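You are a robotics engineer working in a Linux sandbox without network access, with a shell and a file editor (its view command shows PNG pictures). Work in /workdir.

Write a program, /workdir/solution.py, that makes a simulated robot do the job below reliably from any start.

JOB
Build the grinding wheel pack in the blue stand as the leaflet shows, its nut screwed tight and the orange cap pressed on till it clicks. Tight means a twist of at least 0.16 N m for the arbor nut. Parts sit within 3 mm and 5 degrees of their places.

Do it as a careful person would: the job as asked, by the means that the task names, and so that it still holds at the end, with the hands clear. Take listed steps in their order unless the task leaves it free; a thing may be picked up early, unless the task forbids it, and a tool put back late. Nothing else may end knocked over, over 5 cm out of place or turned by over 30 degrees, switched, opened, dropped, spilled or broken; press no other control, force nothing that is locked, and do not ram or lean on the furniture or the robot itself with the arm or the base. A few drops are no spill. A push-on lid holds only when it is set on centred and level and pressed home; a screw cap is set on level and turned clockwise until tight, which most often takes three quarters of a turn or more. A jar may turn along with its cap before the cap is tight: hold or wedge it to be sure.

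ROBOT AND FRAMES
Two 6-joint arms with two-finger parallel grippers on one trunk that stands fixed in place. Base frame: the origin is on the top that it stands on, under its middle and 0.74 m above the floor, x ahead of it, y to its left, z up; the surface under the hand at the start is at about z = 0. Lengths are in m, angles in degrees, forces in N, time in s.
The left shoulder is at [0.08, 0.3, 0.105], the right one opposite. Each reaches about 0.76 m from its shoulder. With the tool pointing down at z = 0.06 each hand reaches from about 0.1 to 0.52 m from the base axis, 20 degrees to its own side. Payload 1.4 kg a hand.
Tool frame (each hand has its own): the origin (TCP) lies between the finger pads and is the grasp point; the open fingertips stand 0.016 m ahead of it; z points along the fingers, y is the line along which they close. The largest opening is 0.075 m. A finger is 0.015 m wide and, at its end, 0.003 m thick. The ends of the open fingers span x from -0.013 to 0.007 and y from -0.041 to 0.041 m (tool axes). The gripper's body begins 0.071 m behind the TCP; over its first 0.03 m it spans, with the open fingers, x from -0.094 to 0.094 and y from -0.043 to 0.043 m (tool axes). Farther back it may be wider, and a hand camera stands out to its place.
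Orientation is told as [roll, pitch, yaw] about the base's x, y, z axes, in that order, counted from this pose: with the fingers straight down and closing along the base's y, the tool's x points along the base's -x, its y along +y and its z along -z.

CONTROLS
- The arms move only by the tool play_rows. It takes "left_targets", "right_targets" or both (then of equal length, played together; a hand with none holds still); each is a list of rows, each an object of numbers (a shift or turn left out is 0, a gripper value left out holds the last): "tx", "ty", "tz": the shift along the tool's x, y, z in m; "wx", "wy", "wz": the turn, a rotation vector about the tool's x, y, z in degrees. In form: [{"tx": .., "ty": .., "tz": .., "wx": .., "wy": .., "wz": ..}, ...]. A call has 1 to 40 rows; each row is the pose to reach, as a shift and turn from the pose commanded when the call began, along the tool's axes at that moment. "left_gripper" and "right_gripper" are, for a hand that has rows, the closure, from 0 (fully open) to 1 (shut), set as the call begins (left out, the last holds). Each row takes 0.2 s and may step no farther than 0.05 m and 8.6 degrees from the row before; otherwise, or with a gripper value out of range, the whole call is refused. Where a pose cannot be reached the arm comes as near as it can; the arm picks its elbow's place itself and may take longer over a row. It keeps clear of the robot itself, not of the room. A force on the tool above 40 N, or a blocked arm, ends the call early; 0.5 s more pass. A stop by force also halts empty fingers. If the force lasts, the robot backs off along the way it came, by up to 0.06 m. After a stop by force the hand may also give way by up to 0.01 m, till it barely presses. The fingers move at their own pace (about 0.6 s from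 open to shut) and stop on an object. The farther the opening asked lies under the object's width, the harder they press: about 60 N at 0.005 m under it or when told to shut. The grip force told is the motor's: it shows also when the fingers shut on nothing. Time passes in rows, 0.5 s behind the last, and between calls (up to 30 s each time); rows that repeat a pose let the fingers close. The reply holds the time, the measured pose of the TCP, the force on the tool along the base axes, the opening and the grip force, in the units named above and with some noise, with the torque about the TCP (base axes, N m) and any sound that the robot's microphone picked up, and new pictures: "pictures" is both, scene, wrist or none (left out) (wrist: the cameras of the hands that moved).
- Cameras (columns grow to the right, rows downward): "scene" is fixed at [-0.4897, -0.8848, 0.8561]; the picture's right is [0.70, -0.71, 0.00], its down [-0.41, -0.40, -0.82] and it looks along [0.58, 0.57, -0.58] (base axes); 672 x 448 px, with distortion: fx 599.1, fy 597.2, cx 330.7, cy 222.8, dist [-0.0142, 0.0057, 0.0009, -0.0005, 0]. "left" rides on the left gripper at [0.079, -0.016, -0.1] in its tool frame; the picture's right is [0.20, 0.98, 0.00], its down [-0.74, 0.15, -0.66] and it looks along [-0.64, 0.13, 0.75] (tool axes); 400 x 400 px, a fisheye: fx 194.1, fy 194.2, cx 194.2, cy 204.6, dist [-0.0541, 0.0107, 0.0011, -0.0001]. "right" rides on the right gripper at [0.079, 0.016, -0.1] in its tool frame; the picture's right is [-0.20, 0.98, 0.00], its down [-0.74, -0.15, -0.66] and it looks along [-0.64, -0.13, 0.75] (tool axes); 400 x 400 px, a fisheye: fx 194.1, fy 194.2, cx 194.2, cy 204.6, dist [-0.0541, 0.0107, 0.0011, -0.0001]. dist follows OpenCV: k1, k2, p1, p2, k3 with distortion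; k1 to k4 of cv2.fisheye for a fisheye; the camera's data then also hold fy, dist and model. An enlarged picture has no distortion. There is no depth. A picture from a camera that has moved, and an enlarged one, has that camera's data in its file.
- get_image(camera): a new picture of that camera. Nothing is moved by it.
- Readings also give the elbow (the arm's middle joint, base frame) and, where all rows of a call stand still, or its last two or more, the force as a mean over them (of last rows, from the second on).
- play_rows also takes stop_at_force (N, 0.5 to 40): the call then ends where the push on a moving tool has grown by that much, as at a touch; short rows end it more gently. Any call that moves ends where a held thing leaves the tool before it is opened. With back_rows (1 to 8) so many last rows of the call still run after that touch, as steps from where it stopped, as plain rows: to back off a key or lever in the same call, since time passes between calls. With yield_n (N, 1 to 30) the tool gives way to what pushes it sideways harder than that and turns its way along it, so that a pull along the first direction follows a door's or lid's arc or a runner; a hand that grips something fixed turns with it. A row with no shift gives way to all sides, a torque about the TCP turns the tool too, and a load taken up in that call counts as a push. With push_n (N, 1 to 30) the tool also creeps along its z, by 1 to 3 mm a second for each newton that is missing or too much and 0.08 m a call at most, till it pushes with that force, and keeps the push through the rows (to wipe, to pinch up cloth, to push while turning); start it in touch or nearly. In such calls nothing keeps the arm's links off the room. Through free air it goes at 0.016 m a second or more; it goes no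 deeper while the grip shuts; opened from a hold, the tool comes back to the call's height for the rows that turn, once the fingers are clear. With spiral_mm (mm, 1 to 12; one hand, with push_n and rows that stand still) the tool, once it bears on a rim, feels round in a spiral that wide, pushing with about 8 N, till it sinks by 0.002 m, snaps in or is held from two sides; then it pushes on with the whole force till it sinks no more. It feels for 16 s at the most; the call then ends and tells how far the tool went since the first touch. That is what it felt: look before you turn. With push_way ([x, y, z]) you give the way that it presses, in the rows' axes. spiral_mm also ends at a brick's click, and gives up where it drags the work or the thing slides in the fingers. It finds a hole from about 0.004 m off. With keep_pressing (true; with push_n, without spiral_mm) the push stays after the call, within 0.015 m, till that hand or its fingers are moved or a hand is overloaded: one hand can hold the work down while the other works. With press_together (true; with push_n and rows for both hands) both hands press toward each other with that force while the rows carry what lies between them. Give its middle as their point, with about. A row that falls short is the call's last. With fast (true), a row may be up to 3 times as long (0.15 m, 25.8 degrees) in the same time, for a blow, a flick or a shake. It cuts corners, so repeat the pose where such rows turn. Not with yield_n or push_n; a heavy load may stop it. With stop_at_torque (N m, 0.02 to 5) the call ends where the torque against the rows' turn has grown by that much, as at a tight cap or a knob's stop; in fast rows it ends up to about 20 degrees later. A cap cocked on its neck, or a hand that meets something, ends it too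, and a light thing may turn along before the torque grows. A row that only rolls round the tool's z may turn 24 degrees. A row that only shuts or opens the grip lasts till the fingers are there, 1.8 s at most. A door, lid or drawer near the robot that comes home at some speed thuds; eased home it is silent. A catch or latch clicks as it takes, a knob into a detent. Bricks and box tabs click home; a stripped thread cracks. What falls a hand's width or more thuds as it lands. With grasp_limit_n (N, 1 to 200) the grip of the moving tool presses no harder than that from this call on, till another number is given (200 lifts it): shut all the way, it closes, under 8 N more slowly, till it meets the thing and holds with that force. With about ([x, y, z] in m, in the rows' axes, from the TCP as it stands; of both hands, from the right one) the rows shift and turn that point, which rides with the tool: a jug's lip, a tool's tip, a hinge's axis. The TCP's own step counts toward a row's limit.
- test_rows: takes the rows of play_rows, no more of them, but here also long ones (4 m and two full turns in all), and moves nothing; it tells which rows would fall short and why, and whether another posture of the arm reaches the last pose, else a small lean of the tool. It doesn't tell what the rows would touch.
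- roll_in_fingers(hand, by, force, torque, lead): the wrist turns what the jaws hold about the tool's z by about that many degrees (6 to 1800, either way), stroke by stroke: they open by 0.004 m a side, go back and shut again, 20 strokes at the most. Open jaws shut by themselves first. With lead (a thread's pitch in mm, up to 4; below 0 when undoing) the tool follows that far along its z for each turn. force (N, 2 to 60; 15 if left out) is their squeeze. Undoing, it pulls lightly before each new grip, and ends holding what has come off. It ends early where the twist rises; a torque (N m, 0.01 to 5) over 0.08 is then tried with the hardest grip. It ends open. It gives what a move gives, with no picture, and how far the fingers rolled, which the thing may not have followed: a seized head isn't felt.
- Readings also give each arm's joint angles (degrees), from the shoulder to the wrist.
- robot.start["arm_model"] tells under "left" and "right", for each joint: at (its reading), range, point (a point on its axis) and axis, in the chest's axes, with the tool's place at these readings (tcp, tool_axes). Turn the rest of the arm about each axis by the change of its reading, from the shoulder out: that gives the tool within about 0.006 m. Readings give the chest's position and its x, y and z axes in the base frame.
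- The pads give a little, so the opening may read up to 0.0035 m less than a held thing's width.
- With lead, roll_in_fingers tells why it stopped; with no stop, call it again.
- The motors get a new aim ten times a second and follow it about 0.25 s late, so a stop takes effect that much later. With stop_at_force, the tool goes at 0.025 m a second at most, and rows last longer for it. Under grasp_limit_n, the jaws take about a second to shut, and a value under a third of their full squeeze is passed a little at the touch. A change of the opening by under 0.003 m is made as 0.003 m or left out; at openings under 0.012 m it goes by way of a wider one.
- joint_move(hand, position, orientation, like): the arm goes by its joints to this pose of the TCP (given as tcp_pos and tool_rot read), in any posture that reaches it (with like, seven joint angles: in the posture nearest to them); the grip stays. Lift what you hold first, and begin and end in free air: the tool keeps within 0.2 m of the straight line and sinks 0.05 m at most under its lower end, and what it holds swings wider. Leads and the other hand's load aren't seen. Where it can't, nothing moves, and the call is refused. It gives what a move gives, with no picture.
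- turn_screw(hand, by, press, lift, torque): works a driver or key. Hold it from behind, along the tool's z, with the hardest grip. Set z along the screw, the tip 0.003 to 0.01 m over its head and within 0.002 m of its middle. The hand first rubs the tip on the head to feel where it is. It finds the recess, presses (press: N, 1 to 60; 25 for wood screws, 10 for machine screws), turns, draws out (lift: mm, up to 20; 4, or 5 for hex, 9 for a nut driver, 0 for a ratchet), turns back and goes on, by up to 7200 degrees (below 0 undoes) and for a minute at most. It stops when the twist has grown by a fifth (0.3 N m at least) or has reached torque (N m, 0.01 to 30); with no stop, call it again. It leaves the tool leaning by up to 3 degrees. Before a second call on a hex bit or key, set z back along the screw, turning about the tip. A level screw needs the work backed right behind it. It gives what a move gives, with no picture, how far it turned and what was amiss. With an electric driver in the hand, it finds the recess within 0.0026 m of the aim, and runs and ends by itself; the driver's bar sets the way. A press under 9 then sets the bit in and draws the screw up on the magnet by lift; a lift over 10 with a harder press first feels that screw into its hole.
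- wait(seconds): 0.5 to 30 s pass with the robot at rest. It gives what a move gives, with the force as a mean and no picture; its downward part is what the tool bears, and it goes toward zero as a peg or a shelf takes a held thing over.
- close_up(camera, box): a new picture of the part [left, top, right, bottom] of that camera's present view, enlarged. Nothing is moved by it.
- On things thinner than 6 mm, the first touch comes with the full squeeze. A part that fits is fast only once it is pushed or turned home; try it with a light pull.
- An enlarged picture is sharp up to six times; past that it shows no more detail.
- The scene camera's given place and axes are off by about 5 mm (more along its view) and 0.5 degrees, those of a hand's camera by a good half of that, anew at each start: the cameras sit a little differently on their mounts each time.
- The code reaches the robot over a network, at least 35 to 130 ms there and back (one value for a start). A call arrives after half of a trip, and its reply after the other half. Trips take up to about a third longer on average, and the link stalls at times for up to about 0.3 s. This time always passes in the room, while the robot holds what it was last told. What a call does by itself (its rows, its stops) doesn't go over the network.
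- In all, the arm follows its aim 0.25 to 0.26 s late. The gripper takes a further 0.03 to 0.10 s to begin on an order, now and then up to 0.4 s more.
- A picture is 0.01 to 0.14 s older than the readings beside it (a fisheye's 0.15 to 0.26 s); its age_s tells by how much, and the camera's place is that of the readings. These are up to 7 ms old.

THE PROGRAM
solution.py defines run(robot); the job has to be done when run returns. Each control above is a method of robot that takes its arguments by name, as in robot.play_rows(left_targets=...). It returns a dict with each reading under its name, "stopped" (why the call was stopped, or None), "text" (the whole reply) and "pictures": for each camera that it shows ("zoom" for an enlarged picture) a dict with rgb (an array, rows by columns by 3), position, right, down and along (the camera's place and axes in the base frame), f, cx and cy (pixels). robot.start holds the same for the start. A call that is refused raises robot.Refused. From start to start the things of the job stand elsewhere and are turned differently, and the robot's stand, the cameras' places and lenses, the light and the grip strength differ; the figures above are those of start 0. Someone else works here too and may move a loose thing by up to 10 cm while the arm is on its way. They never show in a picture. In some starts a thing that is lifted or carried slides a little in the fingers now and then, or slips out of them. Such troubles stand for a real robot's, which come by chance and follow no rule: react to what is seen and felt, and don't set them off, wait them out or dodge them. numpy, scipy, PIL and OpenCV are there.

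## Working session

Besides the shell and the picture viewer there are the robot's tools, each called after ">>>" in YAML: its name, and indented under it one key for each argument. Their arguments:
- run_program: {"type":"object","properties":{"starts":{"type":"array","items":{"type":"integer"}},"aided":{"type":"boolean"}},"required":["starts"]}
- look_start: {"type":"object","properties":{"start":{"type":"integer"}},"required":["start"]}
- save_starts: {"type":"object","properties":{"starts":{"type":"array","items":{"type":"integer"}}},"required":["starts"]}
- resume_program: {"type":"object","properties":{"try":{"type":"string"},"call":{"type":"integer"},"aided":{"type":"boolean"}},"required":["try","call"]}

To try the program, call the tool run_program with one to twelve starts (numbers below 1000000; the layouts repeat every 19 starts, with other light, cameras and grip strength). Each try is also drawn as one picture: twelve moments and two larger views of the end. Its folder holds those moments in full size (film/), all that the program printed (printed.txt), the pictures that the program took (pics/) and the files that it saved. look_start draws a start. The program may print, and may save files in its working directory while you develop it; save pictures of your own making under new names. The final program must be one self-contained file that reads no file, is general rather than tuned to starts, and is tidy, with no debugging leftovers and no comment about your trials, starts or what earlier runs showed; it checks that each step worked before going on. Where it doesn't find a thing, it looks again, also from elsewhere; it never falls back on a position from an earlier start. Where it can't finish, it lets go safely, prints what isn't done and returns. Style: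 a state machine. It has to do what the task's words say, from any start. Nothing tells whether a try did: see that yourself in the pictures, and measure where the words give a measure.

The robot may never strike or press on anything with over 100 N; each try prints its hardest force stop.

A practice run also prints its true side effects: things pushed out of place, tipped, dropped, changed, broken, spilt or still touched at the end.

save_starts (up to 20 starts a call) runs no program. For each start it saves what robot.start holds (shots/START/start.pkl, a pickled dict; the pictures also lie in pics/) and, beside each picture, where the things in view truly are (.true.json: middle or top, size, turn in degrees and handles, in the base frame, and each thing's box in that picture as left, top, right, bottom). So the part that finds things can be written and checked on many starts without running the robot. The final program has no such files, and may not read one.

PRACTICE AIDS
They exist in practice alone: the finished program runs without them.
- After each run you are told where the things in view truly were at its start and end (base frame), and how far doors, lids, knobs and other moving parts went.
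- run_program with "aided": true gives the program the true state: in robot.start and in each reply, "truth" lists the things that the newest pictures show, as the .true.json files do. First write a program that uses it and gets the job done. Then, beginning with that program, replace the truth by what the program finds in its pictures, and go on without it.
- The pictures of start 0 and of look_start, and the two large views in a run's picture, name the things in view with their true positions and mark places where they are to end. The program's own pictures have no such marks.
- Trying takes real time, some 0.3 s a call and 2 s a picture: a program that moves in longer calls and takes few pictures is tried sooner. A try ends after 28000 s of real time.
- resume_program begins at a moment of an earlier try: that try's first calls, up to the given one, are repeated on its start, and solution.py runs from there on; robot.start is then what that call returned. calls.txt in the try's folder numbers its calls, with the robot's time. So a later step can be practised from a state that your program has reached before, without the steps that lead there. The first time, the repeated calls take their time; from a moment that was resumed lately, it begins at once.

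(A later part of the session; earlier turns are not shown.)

View /tmp/a.png

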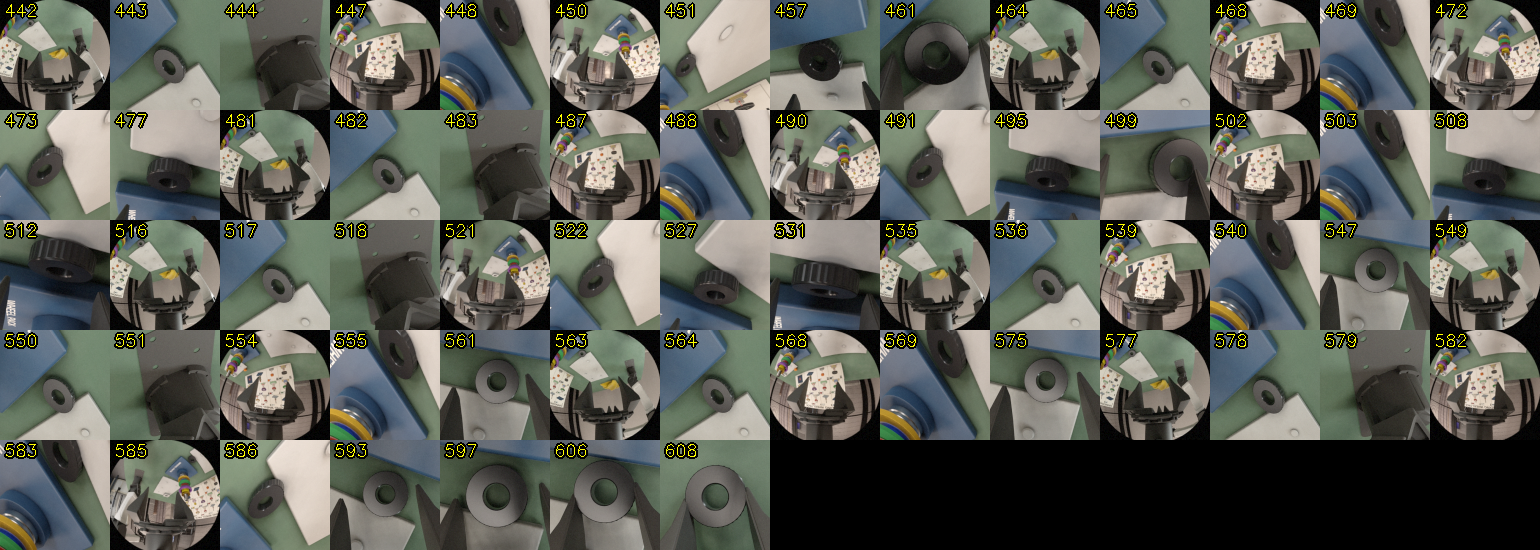

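```bash
cd /workdir/dev; wc -l *.py; cat job.py
```

```text
   309 arm.py
    57 cam.py
   109 debug.py
     4 edit.py
    55 exp1.py
    57 exp2.py
    31 exp3.py
    44 exp4.py
    18 exp5.py
    18 exphead.py
   728 job.py
   482 job_v1.py
   187 kin.py
    28 kin0.py
    11 kinx.py
    11 mkres.py
     4 peek.py
    19 res.py
   172 room.py
   197 see.py
   188 shapes.py
   162 shapes_old.py
    24 shim.py
  1780 solution_040.py
  1785 solution_041.py
  1932 solution_054.py
    12 t1.py
    15 t10.py
    36 t11.py
    17 t12.py
     8 t13.py
    23 t14.py
    22 t15.py
    15 t16.py
    30 t17.py
     9 t18.py
     8 t19.py
    36 t2.py
    17 t20.py
    17 t21.py
    20 t22.py
    11 t23.py
    15 t24.py
    11 t25.py
    35 t26.py
    17 t27.py
    12 t28.py
     5 t29.py
    14 t3.py
    10 t30.py
    23 t31.py
    12 t32.py
    26 t33.py
    31 t4.py
     8 t40.py
    21 t41.py
    30 t42.py
    11 t43.py
    11 t44.py
    37 t45.py
    25 t46.py
    14 t47.py
     8 t48.py
    28 t49.py
    18 t5.py
    13 t50.py
     5 t51.py
    48 t52.py
     7 t53.py
    23 t54.py
    22 t55.py
    17 t56.py
    13 t6.py
    14 t7.py
     5 t8.py
    58 t9.py
    94 things.py
    27 util.py
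    30 x1.py
    20 x10.py
    13 x11.py
    32 x2.py
    34 x3.py
    18 x4.py
     9 x5.py
    30 x6.py
    14 x7.py
    24 x8.py
    16 x9.py
  9716 total


# ---------------------------------------------------------------- the bench: what is known of it, and working on it

HOVER = 0.012  # how high over the socket or the arbor's tip a part is lined up
SEAT_PLAY, SEAT_TILT = 0.003, 0.08  # how far a mounted part may be off its place
THREAD_START, THREAD_PITCH, STROKE, TIGHT = 0.168, 0.0015, np.radians(55), 0.16
# Where a hand looks from: how far out from its arm's base, how high, and with what lean.
HIGH_VIEW, NEAR_VIEW, FAR_VIEW = (0.24, 0.22, 0.35), (0.19, 0.15, 0.0), (0.38, 0.2, 0.45)
# Where to aim beside the axis (ahead of the hand, to its left), by how often the part has caught.
AIMS = np.array([(-0.5, 0), (-1, 0), (-3, 0), (2.5, 0), (-0.5, 0), (-1, 2.5), (-1, -2.5), (-5.5, 0), (4.5, 0)]) / 1000


def grip_width(part):
    return 2 * (SHAFT_RADIUS if part is ARBOR else part.radius)


def open_gap(part):
    return min(FULL_GAP, grip_width(part) + (0.03 if part is ARBOR else 0.014))


def footing(part, placed):
    """The frame that grasps are told in: the part's own, or a level one under the waist of a toppled part."""
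    if tilt(placed) < TOPPLED:
        return placed
    return pose(position=apply(placed, UP * part.waist) - UP * (part.pinch + 0.002 + 0.006 * np.sin(tilt(placed))))


class Grasp(collections.namedtuple('Grasp', 'arm part heading lean lift roll')):
    """A way to take a part: `lift` raises the fingertips above its pinch height, `roll` tips the hand sideways."""

    def tool(self, placed, above=0.0):
        rolled = footing(self.part, placed) @ pose(rot(self.roll * level(self.heading)), UP * self.part.height / 2)
        return rolled @ grasp_pose(self.part, self.heading, self.lean, self.lift + above - self.part.height / 2)

    def approach(self, placed):
        return self.tool(placed, self.part.height - self.part.pinch + 0.025)

    def is_like(self, other):
        return self.arm is other.arm and abs(self.heading - other.heading) < 0.3 and abs(self.lean - other.lean) < 0.15


def pinches(part):
    """The (lift, roll) pairs that keep both fingertips on the part's side."""
    rolls = (0.0,) if part is ARBOR else (0.0, 0.12, -0.12, 0.24, -0.24)
    return [(lift, roll) for lift in np.arange(0, 0.009, 0.002) for roll in rolls
            if part.pinch + lift + part.radius * abs(roll) < part.height - (0.002 if roll else 0.0035)]


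def centred(part, hold):
    """The part's pose in the hand once the fingers have drawn it square to their middle."""
    pinch = pose(position=UP * max(part.pinch, part.height / 2))
    held, flat = hold @ pinch, np.array([1, 0, 1])
    return pose(swing(held[:3, 2], unit(held[:3, 2] * flat)) @ held[:3, :3], held[:3, 3] * flat) @ inverse(pinch)


def station(arm, heading, out, height, lean, turn=0.0):
    """A pose of the tool, told from its arm's base."""
    return pose(tool_axes(heading + turn, lean), BASES[arm.side] + level(heading) * out + UP * height)


class Bench:
    """What has been seen of the bench, and the looks and moves that the job's steps are made of."""

    def __init__(self, robot):
        self.arms = [Arm(robot, side) for side in BASES]
        self.arms[1].other, self.arms[0].other = self.arms
        self.arm = self.arms[0]  # the arm at work
        self.boards, self.leaflets, self.duster, self.holder = [], [], [], []
        self.stand = None  # the stand's pose on the table
        self.axis = None  # the stand's pose as the working hand last saw it
        self.lying, self.last_seen, self.mounted = {}, {}, []
        self.handled = None  # the part that was gripped last, the only one that may have fallen
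        self.tried, self.catches = [], 0  # the grasps tried on the present part, and how often it has caught
        self.height, self.turn = 0.0, 0.0  # the nut's height, and the hand's turn about it

    @property
    def to_do(self):
        return PACK[len(self.mounted):]

    @property
    def part(self):
        return self.to_do[0]

    # ------------------------------------------------------------ moving about

    def blocks(self, without=None):
        blocks = SURROUNDINGS + self.duster + self.holder
        blocks += [block for board in self.boards for block in board_blocks(board)]
        blocks += [block for leaflet in self.leaflets for block in leaflet_blocks(leaflet)]
        blocks += [block for part, placed in self.lying.items() if part is not without
                   for block in part_blocks(part, placed)]
        return blocks + (stand_blocks(self.stand, self.mounted) if self.stand is not None else [])

    def space(self, arm, gap=None, without=None, alone=False):
        """The arm's free space; `alone` leaves out its load and the other arm."""
        blocks, hand = self.blocks(without), hand_balls(arm.side, arm.gap if gap is None else gap)
        if not alone:
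            other = arm.other
            blocks.append(cuboid(other.tool, [-0.1, -0.05, -0.22], [0.1, 0.05, 0.016]))
            blocks.append(cuboid(chain(other.side, other.q)[2], [-0.03, -0.06, 0.32], [0.31, 0.06, 0.47]))
            if arm.part:
                hand = np.concatenate([hand, load_balls(arm.part, arm.hold)])
        return Space(arm.side, blocks, hand)

    def travel(self, tool, gap=None):
        arm = self.arm
        arm.follow(self.space(arm, gap).route(arm.q, reach(arm.side, tool)), gap)

    def park(self):
        arm, space = self.arm, self.space(self.arm)
        outward = np.sign(BASES[arm.side][1])
        poses = [station(arm, outward * heading, 0.23, 0.25, 0.5) for heading in (0.9, 0.6, 0.3, 0.0)]
        self.travel(max(poses, key=lambda tool: min(space.room_at(tool), 0.02)), None if arm.part else FULL_GAP)

    def use(self, arm):
        """Go on with this arm, once the other is out of its way."""
        if arm is not self.arm:
            self.park()
        self.arm = arm
        return arm

    def tour(self, stations):
        """Bring a hand to each of these (arm, pose) pairs that is free."""
        for arm, tool in stations:
            if self.space(arm, FULL_GAP, alone=True).room_at(tool) > 0.005:
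                with contextlib.suppress(NoWay):
                    self.use(arm)
                    self.travel(tool, FULL_GAP)
                    yield arm

    def outlooks(self, *views, shift=0.0):
        return [(arm, station(arm, (heading + shift) * (-1) ** k, *view))
                for k, view in enumerate(views) for arm in self.arms for heading in np.linspace(-1.25, 1.25, 5)]

    def is_over_stand(self, placed):
        return self.stand is not None and apart(placed, self.stand) < 0.04

    def entry(self, part):
        return raised(self.stand, (SOCKET_TOP if part is ARBOR else ARBOR_TIP) + HOVER)

    def back_off(self):
        """Lift the hand clear of the arbor, or of the table, as far as it reaches straight up."""
        arm = self.arm
        clear = self.entry(self.part)[2, 3] - arm.load[2, 3] if arm.part else ARBOR_TIP + 0.04 - arm.tool[2, 3]
        lift = clear if self.is_over_stand(arm.tool) else min(0.02 + self.part.height, 0.2 - arm.tool[2, 3])
        if lift > 0.005:
            with contextlib.suppress(NoWay):
                arm.glide(raised(arm.tool, lift), 0.012, free=False)

    # ------------------------------------------------------------ looking

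    def pack_solids(self):
        return STAND + [solid for part in self.mounted for solid in part.lifted(part.seat)]

    def chart(self):
        view = self.arm.picture()
        view.covers += [(LEAFLET, inverse(view.frame) @ leaflet) for leaflet in self.leaflets]
        if self.mounted:
            view.covers.append((PACK_COVER, inverse(view.frame) @ self.stand))
        return Chart(view)

    def look_at(self, part, guess, doubt, covers=()):
        spare = 0.006 + 2 * np.sqrt(doubt[0, 0]) + part.height * np.sqrt(doubt[3, 3])
        view = self.arm.zoom(apply(guess, part.outline(spare)))
        view.covers += [(solids, inverse(view.frame) @ placed) for solids, placed in covers]
        fit = locate_part(view, part, guess, doubt)
        if fit.match < 0.37 or colour_share(view, part, fit.placed) < 0.5:
            raise Lost(f'the {part.name} is not where it was expected')
        return unspun(fit.placed)

    def look_at_load(self, turn=0.08):
        """See how the held part sits in the fingers, where it may have slid."""
        arm = self.arm
        guess = arm.tool @ centred(arm.part, arm.hold)
        try:
            placed = self.look_at(arm.part, guess, spread(0.003, turn))
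        except Lost:
            placed = self.look_at(arm.part, guess, spread(0.007, 0.3))
        arm.hold = inverse(arm.tool) @ placed

    def look_at_stand(self):
        arm = self.arm
        view = arm.zoom(apply(self.stand, STAND_CORNERS))
        part_at = arm.load if arm.part else raised(self.stand, self.part.seat)
        view.covers.append((self.part.solids, inverse(view.frame) @ part_at))
        fit = locate(view, self.pack_solids(), self.stand, spread(0.005, [0.005, 0.005, 0.03]), COARSE_TO_FINE[1:])
        if fit.match < 0.4:
            self.find_stand()
            raise Setback('the stand is not where it was')
        self.axis, self.stand = fit.placed, on_table(fit.placed)

    def find_stand(self):
        for spot in stand_spots(Chart(self.arm.picture())):
            view = self.arm.zoom(apply(spot, STAND_CORNERS))
            fit = locate(view, self.pack_solids(), spot, spread(0.02, [0.02, 0.02, 0.1]), COARSE_TO_FINE)
            if fit.match > 0.45:
                self.stand = on_table(fit.placed)
                return

    def look_on_arbor(self, part):
        """Where the part is: on its seat, or else stuck somewhere above it."""
        heights = [part.seat + 0.008] if part is ARBOR else np.arange(part.seat + 0.008, ARBOR_TIP + 0.008, 0.015)
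        guesses = [(part.seat, spread([0.002, 0.002, 0.005], 0.03))]
        guesses += [(height, spread([0.003, 0.003, 0.008], 0.3)) for height in heights]
        covers = [(self.pack_solids(), self.axis)]
        for height, doubt in guesses:
            with contextlib.suppress(Lost):
                placed = self.look_at(part, self.axis @ pose(position=UP * height), doubt, covers)
                if placed[2, 3] - self.axis[2, 3] > part.seat - SEAT_PLAY:
                    return placed
        raise Lost(f'the {part.name} is not on the stand')

    def is_taken(self, spot, sought):
        """Whether a known part lies at the spot. Only the handled part may have fallen onto another."""
        return any(apart(spot, placed) < part.radius + 0.01 for part, placed in self.lying.items()
                   if sought is not self.handled or alike(part, sought))

    def likely_spots(self):
        """The (spot, part) pairs where a missing part may lie in the hand's view, the likeliest first."""
        chart, spots = self.chart(), []
        for part in self.to_do:
            if part in self.lying:
                continue
            if part is not ARBOR:
                places = chart.spots_like(part)
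            elif self.handled:
                places = chart.fallen_arbor_spots(self.last_seen[ARBOR], self.stand)
            else:
                places = chart.arbor_spots(self.boards)
            spots += [(score, spot, part) for score, spot in places]
        return [(spot, part) for _, spot, part in sorted(spots, key=lambda entry: -entry[0])]

    def scan(self):
        """Look for the missing parts from where the hand is."""
        looked = []
        for spot, part in self.likely_spots():
            off_duster = min((gap_to(block, spot[:3, 3]) for block in self.duster), default=1.0)
            is_old = any(np.allclose(spot, other, atol=0.015) and alike(part, kind) for other, kind in looked)
            if is_old or part in self.lying or not off_duster or self.is_taken(spot, part):
                continue
            looked.append((spot, part))
            kin = [part] + [other for other in self.to_do if other is not part and alike(part, other)]
            found = identify(self.arm, kin, spot, 0.45 if off_duster > 0.05 else 0.55, self.handled)
            if found and not self.is_taken(found[1], part):
                twins = [other for other in self.to_do if other.sections == found[0].sections]
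                self.note(min(twins, key=lambda twin: twin in self.lying), found[1])

    def note(self, part, placed):
        self.lying[part] = self.last_seen[part] = placed
        if part is ARBOR and not self.handled:
            holder = [holder_block(board, placed) for board in self.boards if apart(board, placed) < 0.11]
            self.holder = holder or self.holder
        return placed

    def resting(self, part, placed):
        """The part's pose, lifted out of the table or the board if it was seen to lie too low."""
        offsets = [np.abs(apply(inverse(board), placed[:3, 3])[:2]) for board in self.boards]
        on_board = any(np.all(offset < [0.08, 0.122]) for offset in offsets)
        return raised(placed, max(0.0, BOARD_TOP * on_board - part.lowest(placed)))

    # ------------------------------------------------------------ choosing how to take up and lay down

    def can_mount(self, space, part, hold, spare):
        """Whether a hand that holds the part like this can bring it over the stand, with this much to spare."""
        lean, leeway = np.degrees(lean_of(hold)), 1000 * spare
        above = raised(self.entry(part), 0.006 + spare)
        turns = (-0.6, 0.6) if part is NUT else (0.0,)
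        return (5 + leeway < lean < (35 if part in (NUT, CAP) else 47) - leeway
                and all(space.room_at(carrying(space.side, hold, above, turn)) > 0 for turn in turns))

    def leans(self, arm, part):
< truncated lines 364-501 >
...elf.catches]
        arm.hold = inverse(arm.tool) @ pose(position=-aim) @ arm.load
        for _ in range(4):
            arm.settle(self.on_axis(height, turn), 0.001, 0.003)
            self.look_at_stand()
            if apart(arm.load, self.axis @ pose(position=UP * height)) < 0.0014:
                break

    def lower(self, height, at_least, turn=0.0):
        """Move the held part down the axis, a little at a time so that it never presses hard where it catches."""
        for stage in [*np.arange(self.load_height - 0.018, height + 0.004, -0.018), height]:
            self.arm.glide(self.on_axis(stage, turn), 0.003, free=False)
            if self.load_height > stage + 0.009:
                break
        if self.load_height > at_least:
            raise Setback(f'the {self.part.name} caught on its way down')

    def twist(self, end, push=0.0, step=0.1):
        """Turn the hand about the arbor at the nut's height, pushing down; gives the twist felt at the end."""
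        arm, turns = self.arm, np.linspace(self.turn, end, int(abs(end - self.turn) / step) + 2)[1:]
        path = [reach(arm.side, self.on_axis(self.height + 0.001, turn)) for turn in turns]
        arm.follow(path, push=-UP * push, free=False)
        self.turn = end
        force, torque = arm.reply[arm.side + '_ft_force'], arm.reply[arm.side + '_wrist_torque']
        return float((torque + np.cross(arm.tool[:3, 3] - arm.load[:3, 3], force))[2])

    def stroke(self):
        """The turns at which a clockwise stroke of the hand begins and ends."""
        space = self.space(self.arm, alone=True)
        turns = [turn for turn in np.linspace(-STROKE, STROKE, 23)
                 if space.room_at(self.on_axis(ARBOR_TIP + HOVER, turn)) > 0]
        return max([0.3, *turns]), min([-0.3, *turns])

    def regrip_nut(self, turn):
        arm = self.arm
        arm.grip(open_gap(NUT))
        self.twist(turn, step=0.12)
        arm.settle(self.on_axis(self.height + 0.001, turn), 0.0015, 0.0015)
        self.take(NUT)


# ---------------------------------------------------------------- the job, as a state machine

State = enum.Enum('State', 'RISE CALIBRATE MAP SEARCH PICK PASS_ON ALIGN INSERT SLIDE THREAD SCREW TIGHTEN PRESS '
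                           'CHECK RECOVER FINISH')
PATIENCE = 24  # how often a state may be entered for one part
VAIN_SEARCHES = 4  # how often a search may come to nothing


class Job(Bench):
    """Each state is a method that does its step, checks it and names the next state."""

    def __init__(self, robot):
        super().__init__(robot)
        self.failed = self.trouble = None  # the state that last went wrong, and how
        self.vain_searches = 0
        self.is_fast = False  # whether the nut was felt to be tight, or the cap heard to click

    def work(self, state):
        visits = collections.Counter()
        while state is not State.FINISH and visits[state, self.part] < PATIENCE:
            visits[state, self.part] += 1
            try:
                state = getattr(self, state.name.lower())()
            except (Setback, np.linalg.LinAlgError) as setback:
                print(f'Setback with the {self.part.name}: {setback}')
                self.failed, self.trouble, state = state, setback, State.RECOVER
        self.finish()

    def rise(self):
        """Lift both hands above all that stands on the table."""
        for arm in self.arms:
            arm.glide(pose(tool_axes(0, 0.35), [*arm.tool[:2, 3], 0.23]), 0.02, free=False)
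            arm.anchor()
        return State.CALIBRATE

    def calibrate(self):
        """Find the stand, and learn each arm's errors by looking at it from several sides."""
        calibration = Calibration(self.arms)
        for arm in self.arms:
            headings = -np.sign(BASES[arm.side][1]) * np.array([0.65, 0.2, 1.1, -0.3])
            for _ in self.tour((arm, station(arm, heading, *HIGH_VIEW)) for heading in headings):
                if any(calibration.see_stand(arm, spot) for spot in stand_spots(self.chart())):
                    break
        if calibration.stand is None:
            raise Setback('the blue stand was not found')
        for arm in self.arms:
            place = calibration.stand[:3, 3]
            bearing, span = arm.bearing(place), np.linalg.norm(place - BASES[arm.side])
            views = ((0.25, 0.22, 0.21, 0.4, -0.75), (-0.2, 0.25, 0.21, 0.35, 0.7), (0, 0.2, 0.2, 0.22),
                     (0, span - 0.06, 0.22, 0.75), (0, span - 0.01, 0.2, 0.7 if span > 0.48 else 0.5))
            fingers_seen = 0
            for _ in self.tour((arm, station(arm, bearing + aside, *view)) for aside, *view in views):
                fingers_seen += fingers_seen < 2 and calibration.see_fingers(arm)
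                calibration.see_stand(arm, calibration.stand)
        self.stand = calibration.stand
        return State.MAP

    def map(self):
        """Find the things to keep clear of."""
        charts = [Chart(arm.picture()) for arm in self.tour(self.outlooks(HIGH_VIEW))]
        if not charts:
            raise Setback('no hand could get to a place to look from')
        self.boards, self.leaflets, self.duster = find_boards(charts), find_leaflets(charts), find_duster(charts)
        return State.SEARCH

    def search(self):
        """Look round for the parts, from other places each time; the low ones only once the tall arbor is known."""
        part = self.part
        stations = self.outlooks(HIGH_VIEW, NEAR_VIEW, FAR_VIEW, shift=0.2 * np.sin(2 * self.vain_searches))
        if part in self.last_seen:
            stations.sort(key=lambda pair: apart(pair[1], self.last_seen[part]))
        wanted = [part] if part in self.last_seen else self.to_do
        safe = ((arm, tool) for arm, tool in stations if tool[2, 3] > 0.19 or ARBOR in (*self.lying, *self.mounted))
        for _ in self.tour(safe):
            self.scan()
            if all(other in self.lying for other in wanted):
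                break
        if part in self.lying:
            return State.PICK
        self.vain_searches += 1
        self.trouble = f'the {part.name} was not found'
        return State.MAP if self.vain_searches < VAIN_SEARCHES else State.FINISH

    def pick(self):
        """Close in on the next part, looking at it twice on the way, and take it up."""
        part = self.part
        if part not in self.lying:
            return State.SEARCH
        placed = self.resting(part, self.lying[part])
        sway = 0.3 if part is not ARBOR else 0.01 if tilt(placed) < 0.06 else 0.05
        arm = self.come_to(part, placed, self.arms).arm
        placed = self.note(part, self.look_at(part, placed, spread([0.008, 0.008, 0.005], sway)))
        grasp = self.come_to(part, placed, [arm])
        self.tried.append(grasp)
        arm.settle(grasp.tool(placed, 0.004), 0.008, 0.008)
        placed = self.note(part, self.look_at(part, placed, spread(0.003, min(sway, 0.05))))
        arm.settle(grasp.tool(placed), 0.0015, 0.001, free=False)
        self.take(part)
        arm.part, arm.hold, self.catches = part, inverse(arm.tool) @ self.lying.pop(part), 0
        is_half_mounted = self.is_over_stand(placed) and abs(placed[2, 3] - part.seat - 0.004) < 0.008
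        if is_half_mounted and part in (NUT, CAP):
            self.look_at_stand()
            self.height, self.turn = self.load_height, grasp.heading - arm.bearing(placed[:3, 3])
            return State.SCREW if part is NUT else State.PRESS
        self.is_fast = False
        lifted = grasp.tool(placed, 0.045 if part is ARBOR else 0.028)
        arm.glide(lifted, free=False)
        arm.settle(lifted, 0.012, 0.008, free=False)
        if self.is_over_stand(placed):
            self.back_off()
        with contextlib.suppress(Lost):
            self.look_at_load(0.3 if grasp.roll else 0.08)
        return State.ALIGN

    def pass_on(self):
        """Lay the held part down where it can be taken up in a better way."""
        arm, part = self.arm, self.arm.part
        spot, turn = self.plan_rest(part)
        self.travel(arm.carrying(raised(spot, 0.025), turn))
        with contextlib.suppress(Lost):
            self.look_at_load()
        arm.glide(arm.carrying(raised(spot, -0.002), turn), 0.004, free=False)
        self.let_go()
        self.note(part, spot)
        self.tried = []
        self.back_off()
        if 0.5 < tilt(spot) < part.tipping:
            del self.lying[part]
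        return State.PICK

    def align(self):
        """Carry the part over the stand, and see both from there; if the part has slid, line it up again."""
        arm, part = self.arm, self.part
        if self.catches >= len(AIMS) or not self.can_mount(self.space(arm, alone=True), part, arm.hold, 0.0):
            return State.PASS_ON
        self.travel(arm.carrying(raised(self.entry(part), 0.006)))
        arm.glide(arm.carrying(self.entry(part)))
        before = arm.load
        try:
            self.look_at_load()
        except Lost:
            return State.PASS_ON if self.holds(part) else State.RECOVER
        if np.linalg.norm(difference(unspun(arm.load), unspun(before)) / ([0.005] * 3 + [0.1] * 3)) > 1:
            return State.ALIGN
        self.look_at_stand()
        return {ARBOR: State.INSERT, NUT: State.THREAD, CAP: State.PRESS}.get(part, State.SLIDE)

    def insert(self):
        """Set the arbor into the stand's socket."""
        self.hover(SOCKET_TOP + 0.005)
        self.lower(ARBOR.seat + 0.001, ARBOR.seat + 0.01)
        self.let_go()
        return State.CHECK

    def slide(self):
        """Lead a spacer, wheel or washer down the arbor, as far as the arbor's tip leaves room for the hand."""
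        hold, seat = self.arm.hold, self.part.seat
        palm_on_tip = ARBOR_TIP - (0.071 + hold[2, 3]) / -hold[2, 2]
        self.hover(ARBOR_TIP + 0.004)
        self.lower(max(seat + 0.001, palm_on_tip + 0.012), max(seat + 0.012, SHAFT_TOP - 0.003))
        self.let_go()
        return State.CHECK

    def thread(self):
        """Wind the hand back, and set the nut level onto the thread."""
        self.height, self.turn = ARBOR_TIP + HOVER, 0.0
        self.twist(self.stroke()[0])
        self.look_at_load()
        self.look_at_stand()
        self.hover(ARBOR_TIP + 0.004, self.turn)
        self.lower(THREAD_START, THREAD_START + 0.006, self.turn)
        self.height = THREAD_START
        return State.SCREW

    def screw(self):
        """Run the nut down, stroke by stroke, until two strokes in a row go harder than the free ones."""
        first, last = self.stroke()
        turns_to_go = (self.height - NUT.seat) / THREAD_PITCH
        felt = []
        while len(felt) * (first - last) < 2 * np.pi * (1.2 * turns_to_go + 1.5):
            if self.turn < first:
                self.regrip_nut(first)
            self.height = max(NUT.seat, self.height - THREAD_PITCH * (first - last) / (2 * np.pi))
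            felt.append(self.twist(last, push=10))
            self.twist(last)
            if len(felt) > 2 and min(felt[-2:]) > np.percentile(felt, 25) + 0.06:
                break
        return State.TIGHTEN

    def tighten(self):
        """Turn the nut while pushing the arbor into its socket, whose friction holds it until the nut is tight.

        A stroke with open fingers tells how much of the twist that is felt is the arm's own friction.
        """
        self.arm.grip(open_gap(NUT))
        self.twist(0.3)
        idle, felt = self.twist(-0.3), []
        for push in (27, 31):
            self.regrip_nut(0.3)
            self.twist(0.3, push / 2)
            felt.append(self.twist(-0.3, push) - idle)
            self.twist(-0.3)
        self.is_fast = max(felt) >= TIGHT
        print(f'The nut was turned with a twist of {max(felt):.2f} N m.')
        self.let_go()
        return State.CHECK

    def press(self):
        """Set the cap on the arbor's tip, and push harder step by step until it clicks."""
        arm = self.arm
        if self.load_height > ARBOR_TIP + 0.002:
            self.hover(ARBOR_TIP + 0.004)
        clicks = arm.clicks
        for push in (0, 6, 12, 18, 24, 30):
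            arm.glide(self.on_axis(self.load_height if push else CAP.seat), 0.002, push=-UP * push, free=False)
            if arm.clicks > clicks:
                break
        arm.glide(self.on_axis(self.load_height), free=False)
        self.is_fast |= arm.clicks > clicks
        if not self.is_fast:
            raise Setback('the cap did not click')
        self.let_go()
        return State.CHECK

    def check(self):
        """Draw the empty hand back and see whether the part sits where it belongs."""
        part = self.part
        self.back_off()
        self.look_at_stand()
        self.last_seen[part] = self.stand
        placed = self.note(part, self.look_on_arbor(part))
        seen = inverse(self.axis) @ placed
        if seen[2, 3] > part.seat + SEAT_PLAY or tilt(seen) > SEAT_TILT:
            raise Setback(f'the {part.name} does not sit right')
        if part in (NUT, CAP) and not self.is_fast:
            raise Setback(f'the {part.name} is not fast')
        del self.lying[part]
        self.mounted.append(part)
        self.tried, self.is_fast, self.trouble = [], False, None
        return State.PICK if self.to_do else State.FINISH

    def recover(self):
        """Get the hand clear after a setback, and find the step to go on with."""
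        arm, part = self.arm, self.part
        if self.stand is None:
            return State.CALIBRATE
        at_stand = arm.part is not None and self.is_over_stand(arm.load)
        self.catches += self.failed in (State.INSERT, State.SLIDE, State.THREAD, State.PRESS)
        if arm.part and (not self.holds(part) or at_stand and self.failed in (State.SCREW, State.TIGHTEN)):
            self.last_seen[part] = arm.load
            if not at_stand and arm.load[2, 3] < 0.05:
                self.note(part, self.resting(part, on_table(arm.load)))
            arm.part = None
        if not arm.part and arm.gap < open_gap(part) - 0.004:
            arm.grip(open_gap(part))
        self.back_off()
        if arm.part or at_stand:
            return State.ALIGN if arm.part else State.CHECK
        if isinstance(self.trouble, (Lost, NoWay)):
            self.lying.pop(part, None)
        return State.MAP if isinstance(self.trouble, NoWay) else State.PICK

    def finish(self):
        """Lay down what is still held, draw the hand clear, and tell how far the job got."""
        for step in (self.back_off, self.pass_on) * 3:
            if self.arm.part:
                with contextlib.suppress(Setback):
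                    step()
        with contextlib.suppress(Setback):
            self.park()
        if self.to_do:
            print(f'Not done ({self.trouble or "too many attempts"}):', ', '.join(part.name for part in self.to_do))
        else:
            print('The wheel pack is built, and its cap has clicked.')


def run(robot):
    Job(robot).work(State.RISE)
```

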